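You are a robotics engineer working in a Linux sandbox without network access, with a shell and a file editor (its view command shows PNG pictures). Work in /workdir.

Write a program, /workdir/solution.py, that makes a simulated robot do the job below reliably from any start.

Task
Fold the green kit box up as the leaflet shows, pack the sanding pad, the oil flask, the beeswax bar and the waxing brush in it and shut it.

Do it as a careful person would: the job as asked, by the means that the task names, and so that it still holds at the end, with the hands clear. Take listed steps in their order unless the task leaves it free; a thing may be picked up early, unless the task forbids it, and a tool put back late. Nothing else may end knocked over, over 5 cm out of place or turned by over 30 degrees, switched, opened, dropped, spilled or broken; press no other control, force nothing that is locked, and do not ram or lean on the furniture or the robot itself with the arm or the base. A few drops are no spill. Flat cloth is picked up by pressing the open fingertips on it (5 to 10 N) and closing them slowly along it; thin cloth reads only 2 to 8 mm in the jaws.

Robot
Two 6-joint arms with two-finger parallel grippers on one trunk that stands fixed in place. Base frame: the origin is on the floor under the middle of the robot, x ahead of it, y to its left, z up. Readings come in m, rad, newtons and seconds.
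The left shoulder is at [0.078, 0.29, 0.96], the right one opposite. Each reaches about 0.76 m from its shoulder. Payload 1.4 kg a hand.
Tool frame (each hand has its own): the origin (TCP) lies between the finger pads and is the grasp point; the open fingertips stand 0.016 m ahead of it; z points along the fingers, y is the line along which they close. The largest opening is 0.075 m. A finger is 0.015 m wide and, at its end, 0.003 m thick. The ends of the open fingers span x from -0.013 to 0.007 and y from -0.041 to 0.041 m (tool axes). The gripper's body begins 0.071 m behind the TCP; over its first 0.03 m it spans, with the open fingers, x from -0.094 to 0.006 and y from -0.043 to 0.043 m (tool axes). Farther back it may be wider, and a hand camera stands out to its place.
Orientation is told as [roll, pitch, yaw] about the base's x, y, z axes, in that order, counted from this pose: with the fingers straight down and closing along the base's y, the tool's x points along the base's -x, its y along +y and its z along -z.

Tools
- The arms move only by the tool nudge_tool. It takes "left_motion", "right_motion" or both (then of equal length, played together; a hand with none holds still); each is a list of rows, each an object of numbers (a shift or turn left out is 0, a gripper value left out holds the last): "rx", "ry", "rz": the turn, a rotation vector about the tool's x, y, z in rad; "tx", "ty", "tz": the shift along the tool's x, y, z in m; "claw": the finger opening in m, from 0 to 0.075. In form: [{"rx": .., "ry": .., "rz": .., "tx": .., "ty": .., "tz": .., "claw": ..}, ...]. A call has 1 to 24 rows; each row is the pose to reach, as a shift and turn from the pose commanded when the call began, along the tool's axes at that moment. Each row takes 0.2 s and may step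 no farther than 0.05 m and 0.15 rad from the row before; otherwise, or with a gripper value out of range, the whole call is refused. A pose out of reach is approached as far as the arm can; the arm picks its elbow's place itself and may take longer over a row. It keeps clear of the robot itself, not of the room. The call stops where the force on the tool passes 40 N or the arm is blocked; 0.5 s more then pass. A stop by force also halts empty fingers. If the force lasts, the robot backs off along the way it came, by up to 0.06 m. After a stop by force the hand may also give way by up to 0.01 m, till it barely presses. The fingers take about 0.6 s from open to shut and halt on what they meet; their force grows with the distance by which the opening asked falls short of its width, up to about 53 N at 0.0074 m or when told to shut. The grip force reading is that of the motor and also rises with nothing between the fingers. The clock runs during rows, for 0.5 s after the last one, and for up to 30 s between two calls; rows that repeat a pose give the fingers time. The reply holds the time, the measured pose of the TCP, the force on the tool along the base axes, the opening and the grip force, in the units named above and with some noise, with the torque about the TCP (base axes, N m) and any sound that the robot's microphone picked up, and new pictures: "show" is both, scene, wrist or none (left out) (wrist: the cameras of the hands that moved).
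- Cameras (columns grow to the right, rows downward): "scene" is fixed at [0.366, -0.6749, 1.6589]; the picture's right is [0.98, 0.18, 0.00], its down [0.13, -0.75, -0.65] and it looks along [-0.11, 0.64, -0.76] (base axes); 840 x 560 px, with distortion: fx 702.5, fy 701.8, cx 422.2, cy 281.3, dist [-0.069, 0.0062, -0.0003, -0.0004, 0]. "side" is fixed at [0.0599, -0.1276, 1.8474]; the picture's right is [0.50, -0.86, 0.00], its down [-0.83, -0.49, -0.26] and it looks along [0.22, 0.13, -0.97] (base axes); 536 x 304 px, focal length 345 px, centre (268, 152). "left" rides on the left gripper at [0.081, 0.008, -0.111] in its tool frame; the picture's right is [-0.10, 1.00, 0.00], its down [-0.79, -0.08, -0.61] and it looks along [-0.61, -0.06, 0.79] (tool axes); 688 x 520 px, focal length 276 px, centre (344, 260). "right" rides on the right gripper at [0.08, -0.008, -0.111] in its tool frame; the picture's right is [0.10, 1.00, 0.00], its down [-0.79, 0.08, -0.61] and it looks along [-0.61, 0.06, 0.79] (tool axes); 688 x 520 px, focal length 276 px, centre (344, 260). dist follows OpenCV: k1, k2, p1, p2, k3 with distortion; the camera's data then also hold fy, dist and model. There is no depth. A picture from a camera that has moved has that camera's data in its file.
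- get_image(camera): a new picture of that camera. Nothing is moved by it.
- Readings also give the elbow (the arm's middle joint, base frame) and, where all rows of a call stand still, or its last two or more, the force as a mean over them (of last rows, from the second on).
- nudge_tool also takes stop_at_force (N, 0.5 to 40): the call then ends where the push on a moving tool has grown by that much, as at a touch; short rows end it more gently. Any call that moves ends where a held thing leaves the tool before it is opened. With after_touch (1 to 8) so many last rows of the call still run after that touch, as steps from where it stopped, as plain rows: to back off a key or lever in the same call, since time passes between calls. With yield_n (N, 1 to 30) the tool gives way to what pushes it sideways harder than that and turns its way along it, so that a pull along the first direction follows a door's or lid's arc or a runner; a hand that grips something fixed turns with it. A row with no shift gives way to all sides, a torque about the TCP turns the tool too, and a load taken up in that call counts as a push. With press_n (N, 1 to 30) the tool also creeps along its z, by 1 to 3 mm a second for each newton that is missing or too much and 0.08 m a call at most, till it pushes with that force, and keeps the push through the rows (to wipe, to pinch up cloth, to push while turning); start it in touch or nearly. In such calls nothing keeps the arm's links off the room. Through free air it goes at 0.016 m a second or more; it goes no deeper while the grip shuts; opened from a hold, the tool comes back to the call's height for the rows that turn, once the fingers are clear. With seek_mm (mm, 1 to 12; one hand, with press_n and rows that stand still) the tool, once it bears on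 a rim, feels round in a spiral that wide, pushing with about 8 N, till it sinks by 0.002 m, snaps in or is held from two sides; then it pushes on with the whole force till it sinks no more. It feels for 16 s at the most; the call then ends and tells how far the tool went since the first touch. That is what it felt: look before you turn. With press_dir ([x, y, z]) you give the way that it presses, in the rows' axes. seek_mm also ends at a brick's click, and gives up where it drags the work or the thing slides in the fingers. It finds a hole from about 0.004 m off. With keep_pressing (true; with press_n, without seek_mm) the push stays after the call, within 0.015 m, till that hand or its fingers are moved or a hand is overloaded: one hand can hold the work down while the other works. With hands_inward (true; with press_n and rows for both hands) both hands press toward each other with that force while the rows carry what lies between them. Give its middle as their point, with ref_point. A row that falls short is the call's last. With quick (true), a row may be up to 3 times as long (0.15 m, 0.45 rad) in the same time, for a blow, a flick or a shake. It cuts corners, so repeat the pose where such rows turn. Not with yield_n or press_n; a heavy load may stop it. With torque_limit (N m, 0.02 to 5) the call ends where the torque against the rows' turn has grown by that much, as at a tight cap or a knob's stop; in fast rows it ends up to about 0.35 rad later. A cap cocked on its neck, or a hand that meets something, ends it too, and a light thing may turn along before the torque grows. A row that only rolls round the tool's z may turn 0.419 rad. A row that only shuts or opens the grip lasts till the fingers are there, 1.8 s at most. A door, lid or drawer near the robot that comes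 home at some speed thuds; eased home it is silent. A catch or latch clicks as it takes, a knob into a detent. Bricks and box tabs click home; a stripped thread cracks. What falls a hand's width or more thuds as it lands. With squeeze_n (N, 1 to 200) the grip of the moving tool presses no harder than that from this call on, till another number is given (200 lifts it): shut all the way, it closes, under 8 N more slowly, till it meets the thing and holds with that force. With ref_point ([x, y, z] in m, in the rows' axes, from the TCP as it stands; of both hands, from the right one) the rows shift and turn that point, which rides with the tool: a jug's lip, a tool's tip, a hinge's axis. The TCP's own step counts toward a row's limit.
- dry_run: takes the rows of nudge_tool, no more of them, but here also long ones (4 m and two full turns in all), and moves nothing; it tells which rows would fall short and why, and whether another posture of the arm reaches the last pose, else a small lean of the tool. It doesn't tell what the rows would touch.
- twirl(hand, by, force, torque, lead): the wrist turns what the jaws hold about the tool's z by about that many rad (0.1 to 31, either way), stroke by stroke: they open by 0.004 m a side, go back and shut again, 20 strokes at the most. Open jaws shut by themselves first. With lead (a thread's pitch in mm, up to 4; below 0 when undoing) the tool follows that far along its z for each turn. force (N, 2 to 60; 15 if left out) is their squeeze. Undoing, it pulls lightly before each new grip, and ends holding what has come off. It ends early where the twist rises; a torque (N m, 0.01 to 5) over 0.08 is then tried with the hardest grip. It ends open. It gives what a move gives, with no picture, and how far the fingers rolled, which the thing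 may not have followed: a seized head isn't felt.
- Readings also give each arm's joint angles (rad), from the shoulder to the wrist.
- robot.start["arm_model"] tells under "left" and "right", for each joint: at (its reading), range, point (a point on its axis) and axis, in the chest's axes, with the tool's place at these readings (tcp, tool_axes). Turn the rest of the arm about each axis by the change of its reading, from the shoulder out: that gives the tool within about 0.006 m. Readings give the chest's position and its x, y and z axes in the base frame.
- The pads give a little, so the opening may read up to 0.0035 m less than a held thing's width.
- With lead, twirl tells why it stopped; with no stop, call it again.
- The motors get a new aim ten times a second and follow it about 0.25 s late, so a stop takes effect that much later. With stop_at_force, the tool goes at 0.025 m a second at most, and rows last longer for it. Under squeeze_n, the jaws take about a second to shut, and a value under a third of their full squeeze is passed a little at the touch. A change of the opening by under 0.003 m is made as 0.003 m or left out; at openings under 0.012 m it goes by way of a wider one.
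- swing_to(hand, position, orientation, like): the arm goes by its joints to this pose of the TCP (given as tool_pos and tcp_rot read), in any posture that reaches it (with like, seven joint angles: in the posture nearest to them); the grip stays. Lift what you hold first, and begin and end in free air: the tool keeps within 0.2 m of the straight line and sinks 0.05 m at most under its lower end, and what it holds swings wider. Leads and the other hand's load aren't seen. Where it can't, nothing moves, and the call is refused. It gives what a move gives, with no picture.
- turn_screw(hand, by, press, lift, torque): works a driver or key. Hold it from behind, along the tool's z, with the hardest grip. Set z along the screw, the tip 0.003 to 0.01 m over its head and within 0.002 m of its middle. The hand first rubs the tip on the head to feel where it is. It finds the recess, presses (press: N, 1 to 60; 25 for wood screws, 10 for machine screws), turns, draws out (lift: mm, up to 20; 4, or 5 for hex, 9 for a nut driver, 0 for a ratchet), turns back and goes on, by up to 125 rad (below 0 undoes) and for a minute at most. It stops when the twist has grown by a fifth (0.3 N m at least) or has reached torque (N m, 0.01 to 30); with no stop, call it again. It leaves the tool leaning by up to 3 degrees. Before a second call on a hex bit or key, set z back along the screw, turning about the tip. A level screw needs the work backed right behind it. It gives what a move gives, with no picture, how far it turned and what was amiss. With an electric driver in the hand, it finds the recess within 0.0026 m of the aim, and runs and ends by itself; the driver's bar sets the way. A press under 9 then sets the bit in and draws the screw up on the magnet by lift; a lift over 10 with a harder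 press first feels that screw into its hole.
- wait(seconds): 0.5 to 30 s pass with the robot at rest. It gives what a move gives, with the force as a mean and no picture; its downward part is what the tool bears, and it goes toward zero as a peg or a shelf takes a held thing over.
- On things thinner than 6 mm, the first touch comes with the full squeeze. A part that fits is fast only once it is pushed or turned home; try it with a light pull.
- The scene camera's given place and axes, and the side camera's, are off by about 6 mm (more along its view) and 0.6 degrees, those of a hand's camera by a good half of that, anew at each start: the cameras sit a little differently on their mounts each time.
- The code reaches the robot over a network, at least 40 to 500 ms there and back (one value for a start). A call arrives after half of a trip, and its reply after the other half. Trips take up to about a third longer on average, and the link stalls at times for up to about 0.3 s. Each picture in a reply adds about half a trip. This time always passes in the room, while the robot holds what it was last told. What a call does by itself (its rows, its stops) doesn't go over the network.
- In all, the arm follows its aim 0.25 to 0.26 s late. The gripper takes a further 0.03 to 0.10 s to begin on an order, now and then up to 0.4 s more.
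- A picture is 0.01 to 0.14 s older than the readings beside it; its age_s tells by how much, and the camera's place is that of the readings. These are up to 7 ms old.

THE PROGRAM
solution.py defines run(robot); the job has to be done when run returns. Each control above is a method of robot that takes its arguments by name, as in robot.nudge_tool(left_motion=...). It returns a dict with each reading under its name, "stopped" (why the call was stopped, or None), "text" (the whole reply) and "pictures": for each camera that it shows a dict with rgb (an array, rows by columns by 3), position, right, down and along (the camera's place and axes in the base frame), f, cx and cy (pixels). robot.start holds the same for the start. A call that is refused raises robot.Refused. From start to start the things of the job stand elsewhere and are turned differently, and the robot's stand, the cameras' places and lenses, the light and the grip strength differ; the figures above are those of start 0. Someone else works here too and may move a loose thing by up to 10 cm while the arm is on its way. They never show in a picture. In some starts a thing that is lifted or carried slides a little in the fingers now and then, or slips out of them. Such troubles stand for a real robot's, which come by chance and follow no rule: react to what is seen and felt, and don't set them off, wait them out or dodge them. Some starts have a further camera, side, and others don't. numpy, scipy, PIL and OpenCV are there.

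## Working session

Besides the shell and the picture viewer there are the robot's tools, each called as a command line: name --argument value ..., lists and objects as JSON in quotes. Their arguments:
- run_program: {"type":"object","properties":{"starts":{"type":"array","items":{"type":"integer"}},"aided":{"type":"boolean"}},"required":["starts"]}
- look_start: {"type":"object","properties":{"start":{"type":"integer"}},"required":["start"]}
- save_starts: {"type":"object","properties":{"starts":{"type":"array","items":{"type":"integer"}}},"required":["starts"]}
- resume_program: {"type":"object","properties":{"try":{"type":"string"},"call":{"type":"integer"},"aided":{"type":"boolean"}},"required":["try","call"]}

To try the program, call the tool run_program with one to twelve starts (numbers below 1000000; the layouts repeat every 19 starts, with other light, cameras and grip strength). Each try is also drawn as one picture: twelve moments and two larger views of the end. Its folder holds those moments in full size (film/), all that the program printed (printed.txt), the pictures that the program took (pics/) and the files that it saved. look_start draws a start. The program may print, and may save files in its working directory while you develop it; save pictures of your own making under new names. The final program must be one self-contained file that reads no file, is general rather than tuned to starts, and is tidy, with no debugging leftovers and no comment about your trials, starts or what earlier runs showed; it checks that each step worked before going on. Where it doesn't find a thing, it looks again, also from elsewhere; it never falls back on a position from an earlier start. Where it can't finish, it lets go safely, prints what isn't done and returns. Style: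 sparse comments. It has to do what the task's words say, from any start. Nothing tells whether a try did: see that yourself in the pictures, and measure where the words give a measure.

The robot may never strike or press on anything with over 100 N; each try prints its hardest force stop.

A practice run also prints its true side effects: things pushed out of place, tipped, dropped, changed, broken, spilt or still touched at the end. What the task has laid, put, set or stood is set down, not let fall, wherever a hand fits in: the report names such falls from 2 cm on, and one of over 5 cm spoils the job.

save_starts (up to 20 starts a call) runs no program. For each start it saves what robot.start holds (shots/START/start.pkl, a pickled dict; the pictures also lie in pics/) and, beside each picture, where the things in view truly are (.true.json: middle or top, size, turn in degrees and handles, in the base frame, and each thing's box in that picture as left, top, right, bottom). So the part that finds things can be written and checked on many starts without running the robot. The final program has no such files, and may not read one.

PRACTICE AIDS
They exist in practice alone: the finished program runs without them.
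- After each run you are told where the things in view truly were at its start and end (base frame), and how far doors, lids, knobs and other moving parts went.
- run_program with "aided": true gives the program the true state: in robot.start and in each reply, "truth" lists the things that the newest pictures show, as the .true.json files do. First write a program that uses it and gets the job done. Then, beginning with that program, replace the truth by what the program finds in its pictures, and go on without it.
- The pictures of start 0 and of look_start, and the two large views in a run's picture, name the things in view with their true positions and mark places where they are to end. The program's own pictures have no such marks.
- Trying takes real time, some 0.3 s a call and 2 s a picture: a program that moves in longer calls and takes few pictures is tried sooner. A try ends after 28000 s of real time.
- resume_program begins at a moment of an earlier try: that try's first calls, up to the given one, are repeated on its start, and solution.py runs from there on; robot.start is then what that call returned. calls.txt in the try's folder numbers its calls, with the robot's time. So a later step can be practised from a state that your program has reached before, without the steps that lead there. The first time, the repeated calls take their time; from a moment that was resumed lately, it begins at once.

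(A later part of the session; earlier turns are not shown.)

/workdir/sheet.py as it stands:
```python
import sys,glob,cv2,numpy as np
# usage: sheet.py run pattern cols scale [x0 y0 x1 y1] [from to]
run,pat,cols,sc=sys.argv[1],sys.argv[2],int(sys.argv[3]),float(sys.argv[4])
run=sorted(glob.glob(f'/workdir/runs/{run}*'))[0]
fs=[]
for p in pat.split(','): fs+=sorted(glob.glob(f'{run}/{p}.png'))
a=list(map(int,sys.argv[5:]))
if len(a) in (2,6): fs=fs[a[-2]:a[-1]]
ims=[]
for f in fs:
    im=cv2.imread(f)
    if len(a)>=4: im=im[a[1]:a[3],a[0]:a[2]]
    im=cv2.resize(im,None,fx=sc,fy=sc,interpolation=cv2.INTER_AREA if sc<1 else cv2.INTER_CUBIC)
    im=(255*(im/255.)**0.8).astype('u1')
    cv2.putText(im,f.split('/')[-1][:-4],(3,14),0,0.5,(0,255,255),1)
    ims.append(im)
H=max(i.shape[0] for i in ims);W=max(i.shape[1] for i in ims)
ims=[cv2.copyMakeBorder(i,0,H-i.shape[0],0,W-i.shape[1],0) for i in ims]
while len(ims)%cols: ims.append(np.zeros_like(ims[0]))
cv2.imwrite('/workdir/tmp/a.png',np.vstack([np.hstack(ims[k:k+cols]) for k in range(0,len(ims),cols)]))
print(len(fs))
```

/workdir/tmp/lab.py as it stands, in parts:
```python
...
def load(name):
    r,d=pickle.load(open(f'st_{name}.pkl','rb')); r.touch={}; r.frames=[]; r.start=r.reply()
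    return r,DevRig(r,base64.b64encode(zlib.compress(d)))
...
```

run_program --starts '[15,0,5]' --aided true

```text
start 15: the program ran to its end; ended at 252 s after 158 calls; force stops 0; side effects: none; picture: runs/019_start15/film.png
truly, at the start (base frame, m): green kit box middle [0.437, 0.067, 0.741], turned 166.0 degrees; sanding pad middle [0.413, -0.312, 0.749], turned 79.0 degrees; green kit box inside top [0.437, 0.066, 0.743], turned 166.0 degrees; oil flask middle [0.683, -0.333, 0.749], turned 162.0 degrees; beeswax bar middle [0.541, -0.334, 0.749], turned 72.0 degrees; waxing brush middle [0.314, -0.339, 0.749], turned -85.0 degrees; green kit box right back ear middle [0.298, -0.001, 0.741], turned to 0.0 degrees (shut 90.0, open 0.0); green kit box right lid wing middle [0.285, -0.1, 0.741], turned to 0.0 degrees (shut 90.0, open 0.0); green kit box right side middle [0.322, 0.096, 0.741], turned to 0.0 degrees (shut 90.0, open 0.0); green kit box lid flap middle [0.368, -0.211, 0.741], turned to 0.0 degrees (shut 90.0, open 0.0); green kit box back wall middle [0.413, -0.031, 0.741], turned to -0.0 degrees (shut 90.0, open 0.0); green kit box lid middle [0.39, -0.123, 0.741], turned to -0.0 degrees (shut 90.0, open 0.0); green kit box right front ear middle [0.347, 0.193, 0.741], turned to -0.0 degrees (shut 90.0, open 0.0); green kit box left lid wing middle [0.493, -0.152, 0.741], turned to 0.0 degrees (shut 90.0, open 0.0); green kit box left back ear middle [0.527, -0.058, 0.741], turned to 0.0 degrees (shut 90.0, open 0.0); green kit box front wall middle [0.461, 0.165, 0.741], turned to -0.0 degrees (shut 90.0, open 0.0)
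truly, at the end (base frame, m): green kit box middle [0.433, 0.069, 0.742], turned 167.0 degrees; sanding pad middle [0.413, -0.312, 0.749], turned 79.0 degrees; green kit box inside top [0.432, 0.068, 0.743], turned 167.0 degrees; oil flask middle [0.683, -0.333, 0.749], turned 162.0 degrees; beeswax bar middle [0.541, -0.334, 0.749], turned 72.0 degrees; waxing brush middle [0.314, -0.339, 0.749], turned -85.0 degrees; green kit box right back ear middle [0.296, -0.001, 0.749], turned to 0.2 degrees (shut 90.0, open 0.0); green kit box front wall middle [0.456, 0.167, 0.742], turned to 0.2 degrees (shut 90.0, open 0.0); green kit box right side middle [0.319, 0.096, 0.749], turned to 17.2 degrees (shut 90.0, open 0.0); green kit box wall top middle [0.463, 0.196, 0.742], turned to -0.0 degrees (shut 90.0, open 0.0); green kit box left side middle [0.547, 0.042, 0.746], turned to 9.8 degrees (shut 90.0, open 0.0); green kit box inner wall middle [0.47, 0.225, 0.742], turned to -0.0 degrees (shut 90.0, open 0.0); green kit box left front ear middle [0.57, 0.139, 0.746], turned to -0.0 degrees (shut 90.0, open 0.0); green kit box right front ear middle [0.342, 0.194, 0.749], turned to 0.2 degrees (shut 90.0, open 0.0); green kit box back wall middle [0.409, -0.029, 0.742], turned to -0.0 degrees (shut 90.0, open 0.0); green kit box right lid wing middle [0.282, -0.1, 0.742], turned to 0.1 degrees (shut 90.0, open 0.0)
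truly, parts that move: green kit box right back ear turns from 90 (shut) to 0 (open) degrees: 0 at the start, 0 to 0.2 on the way, 0.2 at the end; green kit box right lid wing turns from 90 (shut) to 0 (open) degrees: 0 at the start, 0 to 0.1 on the way, 0.1 at the end; green kit box right side turns from 90 (shut) to 0 (open) degrees: 0 at the start, 0 to 44.7 on the way, 17.2 at the end; green kit box lid flap turns from 90 (shut) to 0 (open) degrees: 0 at the start, 0 to 0 on the way, 0 at the end; green kit box back wall turns from 90 (shut) to 0 (open) degrees: -0 at the start, -0 to 0.2 on the way, -0 at the end; green kit box lid turns from 90 (shut) to 0 (open) degrees: -0 at the start, -0 to -0 on the way, -0 at the end; green kit box right front ear turns from 90 (shut) to 0 (open) degrees: -0 at the start, -0 to 0.2 on the way, 0.2 at the end; green kit box left lid wing turns from 90 (shut) to 0 (open) degrees: 0 at the start, 0 to 0.1 on the way, 0.1 at the end
stopped: stopped in row 1 (right hand): the arm was blocked (hand on something outside); the commanded pose is now the measured one
stopped: stopped in row 4 (right hand): the arm was blocked (hand on something outside); the commanded pose is now the measured one
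stopped: stopped in row 6 (right hand): the arm was blocked (hand on something outside); the commanded pose is now the measured one
stopped: stopped in row 3 (right hand): the arm was blocked (hand on something outside); the commanded pose is now the measured one
stopped: stopped in row 4 (right hand): the arm was blocked (hand on something outside); the commanded pose is now the measured one
stopped: stopped in row 6 (right hand): the arm was blocked (hand on something outside); the commanded pose is now the measured one
stopped: stopped in row 3 (right hand): the arm was blocked (hand on something outside); the commanded pose is now the measured one

start 0: the program ran to its end; ended at 304 s after 202 calls; force stops 0; side effects: none; picture: runs/019_start0/film.png
truly, at the start (base frame, m): green kit box middle [0.372, 0.185, 0.741], turned 178.0 degrees; sanding pad middle [0.345, -0.188, 0.749], turned 46.0 degrees; green kit box inside top [0.372, 0.183, 0.743], turned 178.0 degrees; oil flask middle [0.447, -0.19, 0.749], turned -93.0 degrees; beeswax bar middle [0.565, -0.154, 0.749], turned -83.0 degrees; waxing brush middle [0.233, -0.119, 0.749], turned 127.0 degrees; green kit box right side middle [0.254, 0.189, 0.741], turned to -0.0 degrees (shut 90.0, open 0.0); green kit box right back ear middle [0.251, 0.089, 0.741], turned to 0.0 degrees (shut 90.0, open 0.0); green kit box back wall middle [0.369, 0.084, 0.741], turned to -0.0 degrees (shut 90.0, open 0.0); green kit box right front ear middle [0.258, 0.289, 0.741], turned to -0.0 degrees (shut 90.0, open 0.0); green kit box front wall middle [0.376, 0.286, 0.741], turned to -0.0 degrees (shut 90.0, open 0.0); green kit box right lid wing middle [0.258, -0.011, 0.741],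 turned to 0.0 degrees (shut 90.0, open 0.0); green kit box lid middle [0.366, -0.011, 0.741], turned to 0.0 degrees (shut 90.0, open 0.0); green kit box wall top middle [0.377, 0.316, 0.741], turned to -0.0 degrees (shut 90.0, open 0.0); green kit box left side middle [0.49, 0.181, 0.741], turned to -0.0 degrees (shut 90.0, open 0.0); green kit box left back ear middle [0.487, 0.081, 0.741], turned to 0.0 degrees (shut 90.0, open 0.0)
truly, at the end (base frame, m): green kit box middle [0.333, 0.189, 0.741], turned 179.0 degrees; sanding pad middle [0.345, -0.188, 0.749], turned 46.0 degrees; green kit box inside top [0.333, 0.187, 0.743], turned 179.0 degrees; oil flask middle [0.447, -0.19, 0.749], turned -93.0 degrees; beeswax bar middle [0.565, -0.154, 0.749], turned -83.0 degrees; waxing brush middle [0.233, -0.119, 0.749], turned 127.0 degrees; green kit box left side middle [0.451, 0.187, 0.747], turned to 12.8 degrees (shut 90.0, open 0.0); green kit box front wall middle [0.335, 0.29, 0.742], turned to 0.1 degrees (shut 90.0, open 0.0); green kit box left front ear middle [0.452, 0.287, 0.747], turned to -0.0 degrees (shut 90.0, open 0.0); green kit box wall top middle [0.335, 0.32, 0.742], turned to 0.0 degrees (shut 90.0, open 0.0); green kit box inner wall middle [0.336, 0.349, 0.742], turned to -0.0 degrees (shut 90.0, open 0.0); green kit box right side middle [0.215, 0.191, 0.742], turned to 0.1 degrees (shut 90.0, open 0.0); green kit box left back ear middle [0.449, 0.087, 0.747], turned to 0.1 degrees (shut 90.0, open 0.0); green kit box back wall middle [0.332, 0.088, 0.742], turned to 0.0 degrees (shut 90.0, open 0.0); green kit box right front ear middle [0.217, 0.291, 0.742], turned to 0.0 degrees (shut 90.0, open 0.0); green kit box right back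 ear middle [0.214, 0.091, 0.742], turned to 0.2 degrees (shut 90.0, open 0.0)
truly, parts that move: green kit box right side turns from 90 (shut) to 0 (open) degrees: -0 at the start, -0 to 0.1 on the way, 0.1 at the end; green kit box right back ear turns from 90 (shut) to 0 (open) degrees: 0 at the start, 0 to 0.2 on the way, 0.2 at the end; green kit box back wall turns from 90 (shut) to 0 (open) degrees: -0 at the start, -0 to 0.2 on the way, 0 at the end; green kit box right front ear turns from 90 (shut) to 0 (open) degrees: -0 at the start, -0 to -0 on the way, 0 at the end; green kit box front wall turns from 90 (shut) to 0 (open) degrees: -0 at the start, -0 to 0.2 on the way, 0.1 at the end; green kit box right lid wing turns from 90 (shut) to 0 (open) degrees: 0 at the start, 0 to 0 on the way, 0 at the end; green kit box lid turns from 90 (shut) to 0 (open) degrees: 0 at the start, 0 to 0 on the way, 0 at the end; green kit box wall top turns from 90 (shut) to 0 (open) degrees: -0 at the start, -0 to -0 on the way, 0 at the end
stopped: stopped in row 4 (right hand): the arm was blocked (hand on something outside); the commanded pose is now the measured one
stopped: stopped in row 7 (right hand): the arm was blocked (hand on something outside); the commanded pose is now the measured one
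stopped: stopped in row 3 (right hand): the arm was blocked (hand on something outside); the commanded pose is now the measured one
stopped: stopped in row 5 (right hand): the arm was blocked (hand on something outside); the commanded pose is now the measured one
stopped: stopped in row 6 (right hand): the arm was blocked (hand on something outside); the commanded pose is now the measured one
stopped: stopped in row 6 (right hand): the arm was blocked (hand on something outside); the commanded pose is now the measured one
stopped: stopped in row 3 (right hand): the arm was blocked (hand on something outside); the commanded pose is now the measured one
stopped: stopped in row 4 (right hand): the arm was blocked (hand on something outside); the commanded pose is now the measured one
stopped: stopped in row 7 (right hand): the arm was blocked (hand on something outside); the commanded pose is now the measured one
stopped: stopped in row 3 (right hand): the arm was blocked (hand on something outside); the commanded pose is now the measured one
stopped: stopped in row 11 (right hand): the arm was blocked (arm near the robot's body); the commanded pose is now the measured one

start 5: the program ran to its end; ended at 268 s after 162 calls; force stops 0; side effects: care box is still touched; picture: runs/019_start5/film.png
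truly, at the start (base frame, m): green kit box middle [0.353, 0.142, 0.741], turned -154.0 degrees; sanding pad middle [0.322, -0.219, 0.749], turned -75.0 degrees; green kit box inside top [0.353, 0.14, 0.743], turned -154.0 degrees; oil flask middle [0.504, -0.224, 0.749], turned 3.0 degrees; beeswax bar middle [0.629, -0.2, 0.749], turned 66.0 degrees; waxing brush middle [0.276, -0.141, 0.749], turned -10.0 degrees; green kit box back wall middle [0.397, 0.052, 0.741], turned to -0.0 degrees (shut 90.0, open 0.0); green kit box right side middle [0.247, 0.09, 0.741], turned to -0.0 degrees (shut 90.0, open 0.0); green kit box right back ear middle [0.291, 0.0, 0.741], turned to 0.0 degrees (shut 90.0, open 0.0); green kit box right lid wing middle [0.345, -0.084, 0.741], turned to 0.0 degrees (shut 90.0, open 0.0); green kit box front wall middle [0.308, 0.232, 0.741], turned to -0.0 degrees (shut 90.0, open 0.0); green kit box right front ear middle [0.203, 0.18, 0.741], turned to -0.0 degrees (shut 90.0, open 0.0); green kit box lid flap middle [0.479, -0.116, 0.741], turned to 0.0 degrees (shut 90.0, open 0.0); green kit box lid middle [0.439, -0.034, 0.741], turned to -0.0 degrees (shut 90.0, open 0.0); green kit box left side middle [0.459, 0.194, 0.741], turned to 0.0 degrees (shut 90.0, open 0.0); green kit box wall top middle [0.295, 0.259, 0.741], turned to -0.0 degrees (shut 90.0, open 0.0)
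truly, at the end (base frame, m): green kit box middle [0.353, 0.141, 0.741], turned -154.0 degrees; sanding pad middle [0.322, -0.219, 0.749], turned -75.0 degrees; green kit box inside top [0.354, 0.14, 0.743], turned -154.0 degrees; oil flask middle [0.504, -0.224, 0.749], turned 3.0 degrees; beeswax bar middle [0.629, -0.2, 0.749], turned 66.0 degrees; waxing brush middle [0.276, -0.141, 0.749], turned -10.0 degrees; green kit box right back ear middle [0.311, 0.009, 0.767], turned to 0.5 degrees (shut 90.0, open 0.0); green kit box right side middle [0.266, 0.098, 0.768], turned to 77.9 degrees (shut 90.0, open 0.0); green kit box back wall middle [0.398, 0.051, 0.741], turned to 0.1 degrees (shut 90.0, open 0.0); green kit box left side middle [0.44, 0.184, 0.768], turned to 78.7 degrees (shut 90.0, open 0.0); green kit box front wall middle [0.309, 0.232, 0.742], turned to 0.0 degrees (shut 90.0, open 0.0); green kit box left back ear middle [0.485, 0.094, 0.767], turned to -0.6 degrees (shut 90.0, open 0.0); green kit box wall top middle [0.295, 0.258, 0.742], turned to -0.0 degrees (shut 90.0, open 0.0); green kit box right lid wing middle [0.346, -0.085, 0.742], turned to 0.3 degrees (shut 90.0, open 0.0); green kit box left front ear middle [0.396, 0.274, 0.767], turned to -0.6 degrees (shut 90.0, open 0.0); green kit box right front ear middle [0.221, 0.188, 0.767], turned to -1.3 degrees (shut 90.0, open 0.0)
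truly, parts that move: green kit box back wall turns from 90 (shut) to 0 (open) degrees: -0 at the start, -0 to 0.2 on the way, 0.1 at the end; green kit box right side turns from 90 (shut) to 0 (open) degrees: -0 at the start, -0 to 138 on the way, 77.9 at the end; green kit box right back ear turns from 90 (shut) to 0 (open) degrees: 0 at the start, -6.5 to 0.6 on the way, 0.5 at the end; green kit box right lid wing turns from 90 (shut) to 0 (open) degrees: 0 at the start, 0 to 0.3 on the way, 0.3 at the end; green kit box front wall turns from 90 (shut) to 0 (open) degrees: -0 at the start, -0 to 0.2 on the way, 0 at the end; green kit box right front ear turns from 90 (shut) to 0 (open) degrees: -0 at the start, -6.5 to -0 on the way, -1.3 at the end; green kit box lid flap turns from 90 (shut) to 0 (open) degrees: 0 at the start, 0 to 0 on the way, 0 at the end; green kit box lid turns from 90 (shut) to 0 (open) degrees: -0 at the start, -0.2 to -0 on the way, -0.2 at the end
```

```bash
cd /workdir; cut -c1-190 runs/019_start15/log.txt | head -90
```

```text
found 0.9883040935672515  | 0.442 0.070 166  | 0.437 0.067 166
  4 look scene side 0.99  | 0.443 0.070 166  TRUE  | 0.437 0.067 166
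  6 look left 0.89 [-0.2  7.  -0.9]  | 0.443 0.069 166  TRUE  | 0.437 0.067 166
  8 look left 0.99 [1.  0.7 0.9]  | 0.442 0.069 166  TRUE  | 0.437 0.067 166
  10 look left 0.88 [ 0.7  0.  -0.1]  | 0.441 0.068 166  TRUE  | 0.437 0.067 166
  12 look left 0.78 [ 0.3 -0.1 -0.6]  | 0.441 0.067 166  TRUE  | 0.437 0.067 166
  14 look left 0.91 [0.6 0.2 0.3]  | 0.440 0.067 166  TRUE  | 0.437 0.067 166
  17 look right 0.94 [ 0.9 -3.3  4. ]  | 0.439 0.067 166  TRUE  | 0.437 0.067 166
  19 look right 0.79 [ 1.2  0.6 -0.4]  | 0.438 0.068 166  TRUE  | 0.437 0.067 166
  21 look right 0.80 [0.6 0.8 0.4]  | 0.439 0.067 166  TRUE  | 0.437 0.067 166
  23 look right 0.91 [-0.1 -0.5 -0.4]  | 0.438 0.067 166  TRUE  | 0.437 0.067 166
  25 look right 0.90 [-0.3 -0.1  0.2]  | 0.438 0.067 166  TRUE  | 0.437 0.067 166
MARK cal 26 t 56.2  | 0.437 0.067 166
   holder left tip err [-8.1  5.4 -5.7] load [  0.6  -0.3 -19.4] F [-5.4  2.7 25.8]
r lift the left side ((-0.055, -28, 180, 0, 43), ('base', (0, 0.03), 132, 38, 225)) cost 6.9 reach 1.8 {}
  30 look right 0.88 [-0.9  0.2 -0.1]  | 0.440 0.067 166  TRUE  | 0.437 0.067 166
   31 r  err [-4.   2.1  1.2] load [ 0.3 -0.2  0.3] w 75/-1 g 0  | 0.437 0.067 166
   32 r  err [1.9 0.9 2.3] load [ 0.1  0.  -0.4] w 75/-1 g 0  | 0.437 0.067 166
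   33 r  err [ 0.7 -1.  -2.2] load [-0.2 -0.3  0.1] w 75/-1 g 0  | 0.437 0.067 166
   34 r  err [-0.4 -4.5 -4.9] load [  1.7   1.6 -17.6] w 74/74 g 0  | 0.437 0.067 166
   36 r  err [ 2.9 -4.6 -5.1] load [  1.6   1.5 -18.2] w 54/74 g 9  | 0.438 0.067 166
   38 r ls:17 err [-1.3 -0.5 -4.9] load [  1.5  -0.7 -16.9] w 53/-1 g 9 ls=15 | 0.438 0.067 166
   40 r ls:30 err [-3.8 -0.1 -7.6] load [  0.   -1.4 -15. ] w 42/-1 g 0 ls=3 | 0.438 0.067 166
   42 r ls:43 err [-18.5  -1.2 -20.1] load [  0.1  -2.5 -12.5] w 0/-1 g 24 ls=4 | 0.438 0.066 166
  STOPPED stopped in row 1 (right hand): the arm was blocked (hand on something outside); the commanded pose is now the measured one
  STOP call 44 right rows 1 q [ 37.5  48.8 100.9 -18.5  10.6 -51.2] last [ 37.9  54.2 104.5  -4.3   6.2 -48.8]
False ls=4 | 0.439 0.065 166
   holder left tip err [-2.5  0.6 -0.4] load [  0.9  -0.6 -22.8] F [0.4 0.1 0.4]
r lift the left side ((-0.055, -28, 180, 0, 43), None) cost 3.3 reach 2.4 {}
  49 look right 0.82 [-0.4  1.   0.5] ls=4 | 0.440 0.066 166  TRUE ls=4 | 0.439 0.065 166
   50 r  err [-8.9 -3.9 -8.9] load [1.2 0.9 0.6] w 74/-1 g 0 ls=4 | 0.439 0.065 166
   51 r  err [-1.6 -0.8 -3.3] load [1.2 1.  0.3] w 74/-1 g 0 ls=4 | 0.439 0.065 166
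   52 r  err [-0.5 -1.2 -3.4] load [1.2 1.  0.4] w 74/-1 g 0 ls=4 | 0.439 0.065 166
   53 r  err [-0.8 -5.1 -4.8] load [  1.7   1.  -15.8] w 74/74 g 0 ls=4 | 0.439 0.065 166
   55 r  err [ 2.  -4.7 -5. ] load [  1.5   0.7 -16.1] w 62/74 g 10 ls=5 | 0.441 0.064 167
   57 r ls:21 err [ 1.4 -1.  -4.7] load [  0.9  -1.2 -13.7] w 54/-1 g 8 ls=21 | 0.441 0.064 166
  STOPPED stopped in row 4 (right hand): the arm was blocked (hand on something outside); the commanded pose is now the measured one
  STOP call 59 right rows 4 q [ 32.9  51.5  87.3   4.8  -4.  -46.6] last [ 33.3  56.1  91.   14.2  -3.5 -45.9]
   59 r ls:34 err [ 6.6  4.  -2.2] load [0. 0. 0.] w 47/-1 g 0 ls=14 | 0.442 0.065 167
  STOPPED stopped in row 6 (right hand): the arm was blocked (hand on something outside); the commanded pose is now the measured one
  STOP call 61 right rows 6 q [ 36.4  50.   98.3 -10.1   4.7 -49.6] last [ 36.7  54.1 101.4   1.6   3.  -47.9]
   61 r ls:47 err [ -1.1  -0.9 -14.3] load [0. 0. 0.] w 0/-1 g 0 ls=8 | 0.446 0.061 167
  STOPPED stopped in row 3 (right hand): the arm was blocked (hand on something outside); the commanded pose is now the measured one
  STOP call 63 right rows 3 q [ 35.3  48.7  98.3 -13.1   6.4 -49.8] last [ 36.   55.6 101.4   2.5   2.1 -47.1]
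False ls=8 | 0.430 0.070 166
   holder left tip err [-1.4  0.8 -0. ] load [  0.9  -0.6 -22.8] F [-1.   0.3  0.3]
r lift the left side ((-0.055, -28, 180, 0, 43), None) cost 3.4 reach 2.7 {}
  68 look right 0.82 [ 9.6 -0.6 -0.1] ls=8 | 0.433 0.069 166  TRUE ls=8 | 0.430 0.070 166
   69 r  err [ -7.8  -7.5 -15.2] load [1.6 1.2 1.1] w 75/-1 g 0 ls=8 | 0.430 0.070 166
   70 r  err [-1.2  1.6  2.7] load [1.4 0.9 0.5] w 75/-1 g 0 ls=8 | 0.429 0.070 166
   71 r  err [-0.1  0.6  2. ] load [1.3 1.1 0.2] w 75/-1 g 0 ls=8 | 0.429 0.070 166
   72 r  err [-2.2 -4.9 -4.4] load [  2.3   1.8 -16.8] w 74/74 g 0 ls=8 | 0.429 0.070 166
   74 r  err [ 0.4 -3.3 -4.6] load [  2.2   1.5 -16.9] w 62/74 g 9 ls=8 | 0.433 0.070 166
   76 r ls:24 err [ 1.  -1.2 -4.3] load [  1.8  -0.2 -15.5] w 57/-1 g 7 ls=24 | 0.433 0.070 166
  STOPPED stopped in row 4 (right hand): the arm was blocked (hand on something outside); the commanded pose is now the measured one
  STOP call 78 right rows 4 q [ 34.1  50.4  89.7   2.6  -3.2 -45.6] last [ 34.6  55.4  93.2  12.8  -2.8 -44.9]
   78 r ls:38 err [ 7.5  5.6 -1.1] load [0. 0. 0.] w 47/-1 g 0 ls=12 | 0.434 0.071 166
  STOPPED stopped in row 6 (right hand): the arm was blocked (hand on something outside); the commanded pose is now the measured one
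  STOP call 80 right rows 6 q [ 37.9  49.1 100.6 -11.6   6.4 -48.5] last [ 38.1  53.5 103.    0.8   4.2 -46.6]
   80 r ls:51 err [ -2.4  -2.7 -14.8] load [0. 0. 0.] w 0/-1 g 28 ls=10 | 0.438 0.067 166
  STOPPED stopped in row 3 (right hand): the arm was blocked (hand on something outside); the commanded pose is now the measured one
  STOP call 82 right rows 3 q [ 36.4  48.   99.9 -13.9   8.3 -48.5] last [ 37.2  54.9 103.    1.7   3.2 -45.8]
False ls=10 | 0.421 0.073 166
   holder left tip err [-1.   0.8  0.2] load [  0.9  -0.6 -22.8] F [-0.7  0.1  0.1]
r fold the left side ((-0.05, 5, -42, 90), None) cost 0.7 reach 0.2 {}
  87 look right 0.16 [-0.1  0.2  0. ] ls=10 | 0.433 0.069 166  TRUE ls=10 | 0.421 0.073 166
   88 r  err [-7.5 -3.9 -7.5] load [ 2.1  2.4 -0.1] w 0/-1 g 43 ls=10 | 0.421 0.073 166
   89 r  err [-2.7 -1.2 -1.9] load [ 2.3  2.6 -0.2] w 0/-1 g 44 ls=10 | 0.421 0.073 166
   90 r  err [-0.2 -0.3 -1.8] load [ 1.9  2.2 -0.2] w 0/-1 g 43 ls=10 | 0.421 0.073 166
   91 r  err [ 2.  -1.5 -2. ] load [1.1 0.9 0.6] w 0/0 g 44 ls=10 | 0.421 0.073 166
   92 r ls:18 err [-7.9  3.  -1.9] load [1.8 1.1 0.7] w 0/0 g 43 ls=10 | 0.421 0.073 166
   93 r ls:27 err [-11.6   3.5  -2.4] load [1.2 0.6 0.9] w 0/0 g 44 ls=10 | 0.419 0.073 166
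   94 r ls:35 err [-14.    4.6  -3.5] load [1.8 0.8 0.9] w 0/0 g 44 ls=10 | 0.419 0.073 166
   95 r ls:44 err [-8.8  3.3 -3.6] load [2.  1.1 0.7] w 0/0 g 44 ls=10 | 0.419 0.073 166
   96 r ls:52 err [-7.   2.9 -3.1] load [1.7 0.7 1.3] w 0/0 g 44 ls=10 | 0.419 0.073 166
   97 r ls:61 err [-5.7  3.2 -3.2] load [2.3 1.3 1.1] w 0/0 g 44 ls=10 | 0.419 0.073 166
   98 r ls:69 err [-4.1  1.6 -2.8] load [2.5 1.8 0.7] w 0/0 g 44 ls=10 | 0.419 0.073 166
   99 r ls:78 err [-3.   0.8 -2.6] load [1.6 0.7 0.9] w 0/0 g 44 ls=10 | 0.419 0.073 166
   100 r ls:87 err [-14.4   2.1  -6.3] load [1.6 0.9 0.9] w 0/0 g 44 ls=10 | 0.419 0.073 166
   101 r ls:95 err [-8.3  0.4 -5.6] load [1.9 1.5 0.7] w 0/0 g 44 ls=10 | 0.419 0.073 166
   102 r ls:104 err [-5.5 -0.  -4.1] load [1.5 0.8 0.7] w 0/0 g 44 ls=10 | 0.419 0.073 166
   103 r ls:112 err [-4.3 -0.1 -3.8] load [2.  1.6 0.4] w 0/0 g 44 ls=10 | 0.419 0.073 166
   104 r ls:121 err [-4.1 -0.  -2.3] load [2.  1.5 0.7] w 0/0 g 44 ls=10 | 0.419 0.073 166
   105 r ls:129 err [-3.8 -1.  -2.8] load [2.1 1.8 0.6] w 0/0 g 43 ls=10 | 0.419 0.073 166
   106 r ls:138 err [-3.9 -1.4 -2.6] load [2.1 1.8 0.6] w 0/0 g 44 ls=10 | 0.419 0.073 166
   107 r ls:146 err [-3.8 -0.9 -1.7] load [2.2 1.8 0.6] w 0/0 g 44 ls=10 | 0.419 0.073 166
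   108 r ls:155 err [-3.4 -0.8 -1.9] load [1.7 1.2 0.7] w 0/0 g 44 ls=10 | 0.419 0.073 166
   109 r ls:155 err [-4.6  0.7 -1.3] load [1.9 1.  1.2] w 0/0 g 44 ls=10 | 0.419 0.073 166
MARK leftside 112 t 192.8 ls=10 | 0.419 0.073 166
   holder left tip err [-0.6  0.9  0.4] load [  1.   -0.8 -23. ] F [ 0.2 -0.7 -0.6]
```

```bash
cd /workdir; python3 sheet.py 019_start15 'pics/0[3-6]*_right' 5 0.9 170 130 520 350; grep -n "blocked" -r runs/01[0-8]*/printed.txt | cut -c1-200 | head; python3 - <<'E'
import pickle
R,_=pickle.load(open('/workdir/runs/019_start15/record.pkl','rb'))
for r in R:
    if r['call'] in (44,59): print(r['reply']['text'])
E
```

```text
10
runs/017_start15/printed.txt:1:stopped: stopped in row 9 (right hand): the arm was blocked; the commanded pose is now the measured one
runs/017_start15/printed.txt:33:stopped: stopped in row 17 (right hand): the arm was blocked (hand on something outside); the commanded pose is now the measured one
runs/017_start15/printed.txt:35:stopped: stopped in row 6 (right hand): the arm was blocked (hand on something outside); the commanded pose is now the measured one
runs/018_start15/printed.txt:2:stopped: stopped in row 9 (right hand): the arm was blocked; the commanded pose is now the measured one
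time: 96.3
left_tool_pos: [0.4432, 0.1045, 0.7535]
left_tcp_rot: [-0.524, -0.372, 0.097]
left_wrist_force: [2.1, -0.2, 0.2]
left_mean force: [-4.96, 4.31, 25.73]
left_torque: [-0.12, -0.07, -0.02]
left_width: 0.0
left_grip_force: 42.8
left_joint angles: [0.304, 0.682, 0.0, 2.03, -0.112, 1.227, 0.396]
left_elbow: [0.238, 0.2438, 1.1649]
right_tool_pos: [0.5359, -0.0161, 0.7794]
right_tcp_rot: [-0.797, -0.386, 1.628]
right_wrist_force: [0.8, 0.1, 0.6]
right_mean force: [0.29, -0.75, 12.77]
right_torque: [0.03, -0.1, -0.05]
right_width: 0.0745
right_grip_force: 0.0
right_joint angles: [0.654, 0.853, 0.0, 1.759, -0.323, 1.758, -0.895]
right_elbow: [0.234, -0.1671, 1.133]
right joints allow a turn about the tool's z of: [2.967, -1.047]
chest position: [0.0002, 0.0, 0.96]
chest axes: [[1.0, 0.0, 0.0], [0.0, 1.0, 0.0], [0.0, 0.0, 1.0]]
stops so far: 1
stopped in row 1 (right hand): the arm was blocked (hand on something outside); the commanded pose is now the measured one
time: 122.3
left_tool_pos: [0.4437, 0.1054, 0.7535]
left_tcp_rot: [-0.517, -0.374, 0.098]
left_wrist_force: [0.2, -0.3, -0.4]
left_torque: [0.01, -0.06, 0.0]
left_width: 0.0
left_grip_force: 42.1
left_joint angles: [0.304, 0.681, 0.0, 2.03, -0.11, 1.234, 0.396]
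left_elbow: [0.238, 0.2438, 1.1649]
right_tool_pos: [0.5358, -0.0169, 0.7668]
right_tcp_rot: [-0.456, -0.465, 1.52]
right_wrist_force: [1.6, 1.4, 0.7]
right_torque: [0.05, 0.05, 0.02]
right_width: 0.0473
right_grip_force: 0.0
right_joint angles: [0.574, 0.901, 0.0, 1.518, 0.087, 1.501, -0.815]
right_elbow: [0.2509, -0.1771, 1.1241]
right joints allow a turn about the tool's z of: [2.967, -1.222]
chest position: [0.0002, 0.0, 0.96]
chest axes: [[1.0, 0.0, 0.0], [0.0, 1.0, 0.0], [0.0, 0.0, 1.0]]
stops so far: 2
stopped in row 4 (right hand): the arm was blocked (hand on something outside); the commanded pose is now the measured one
```

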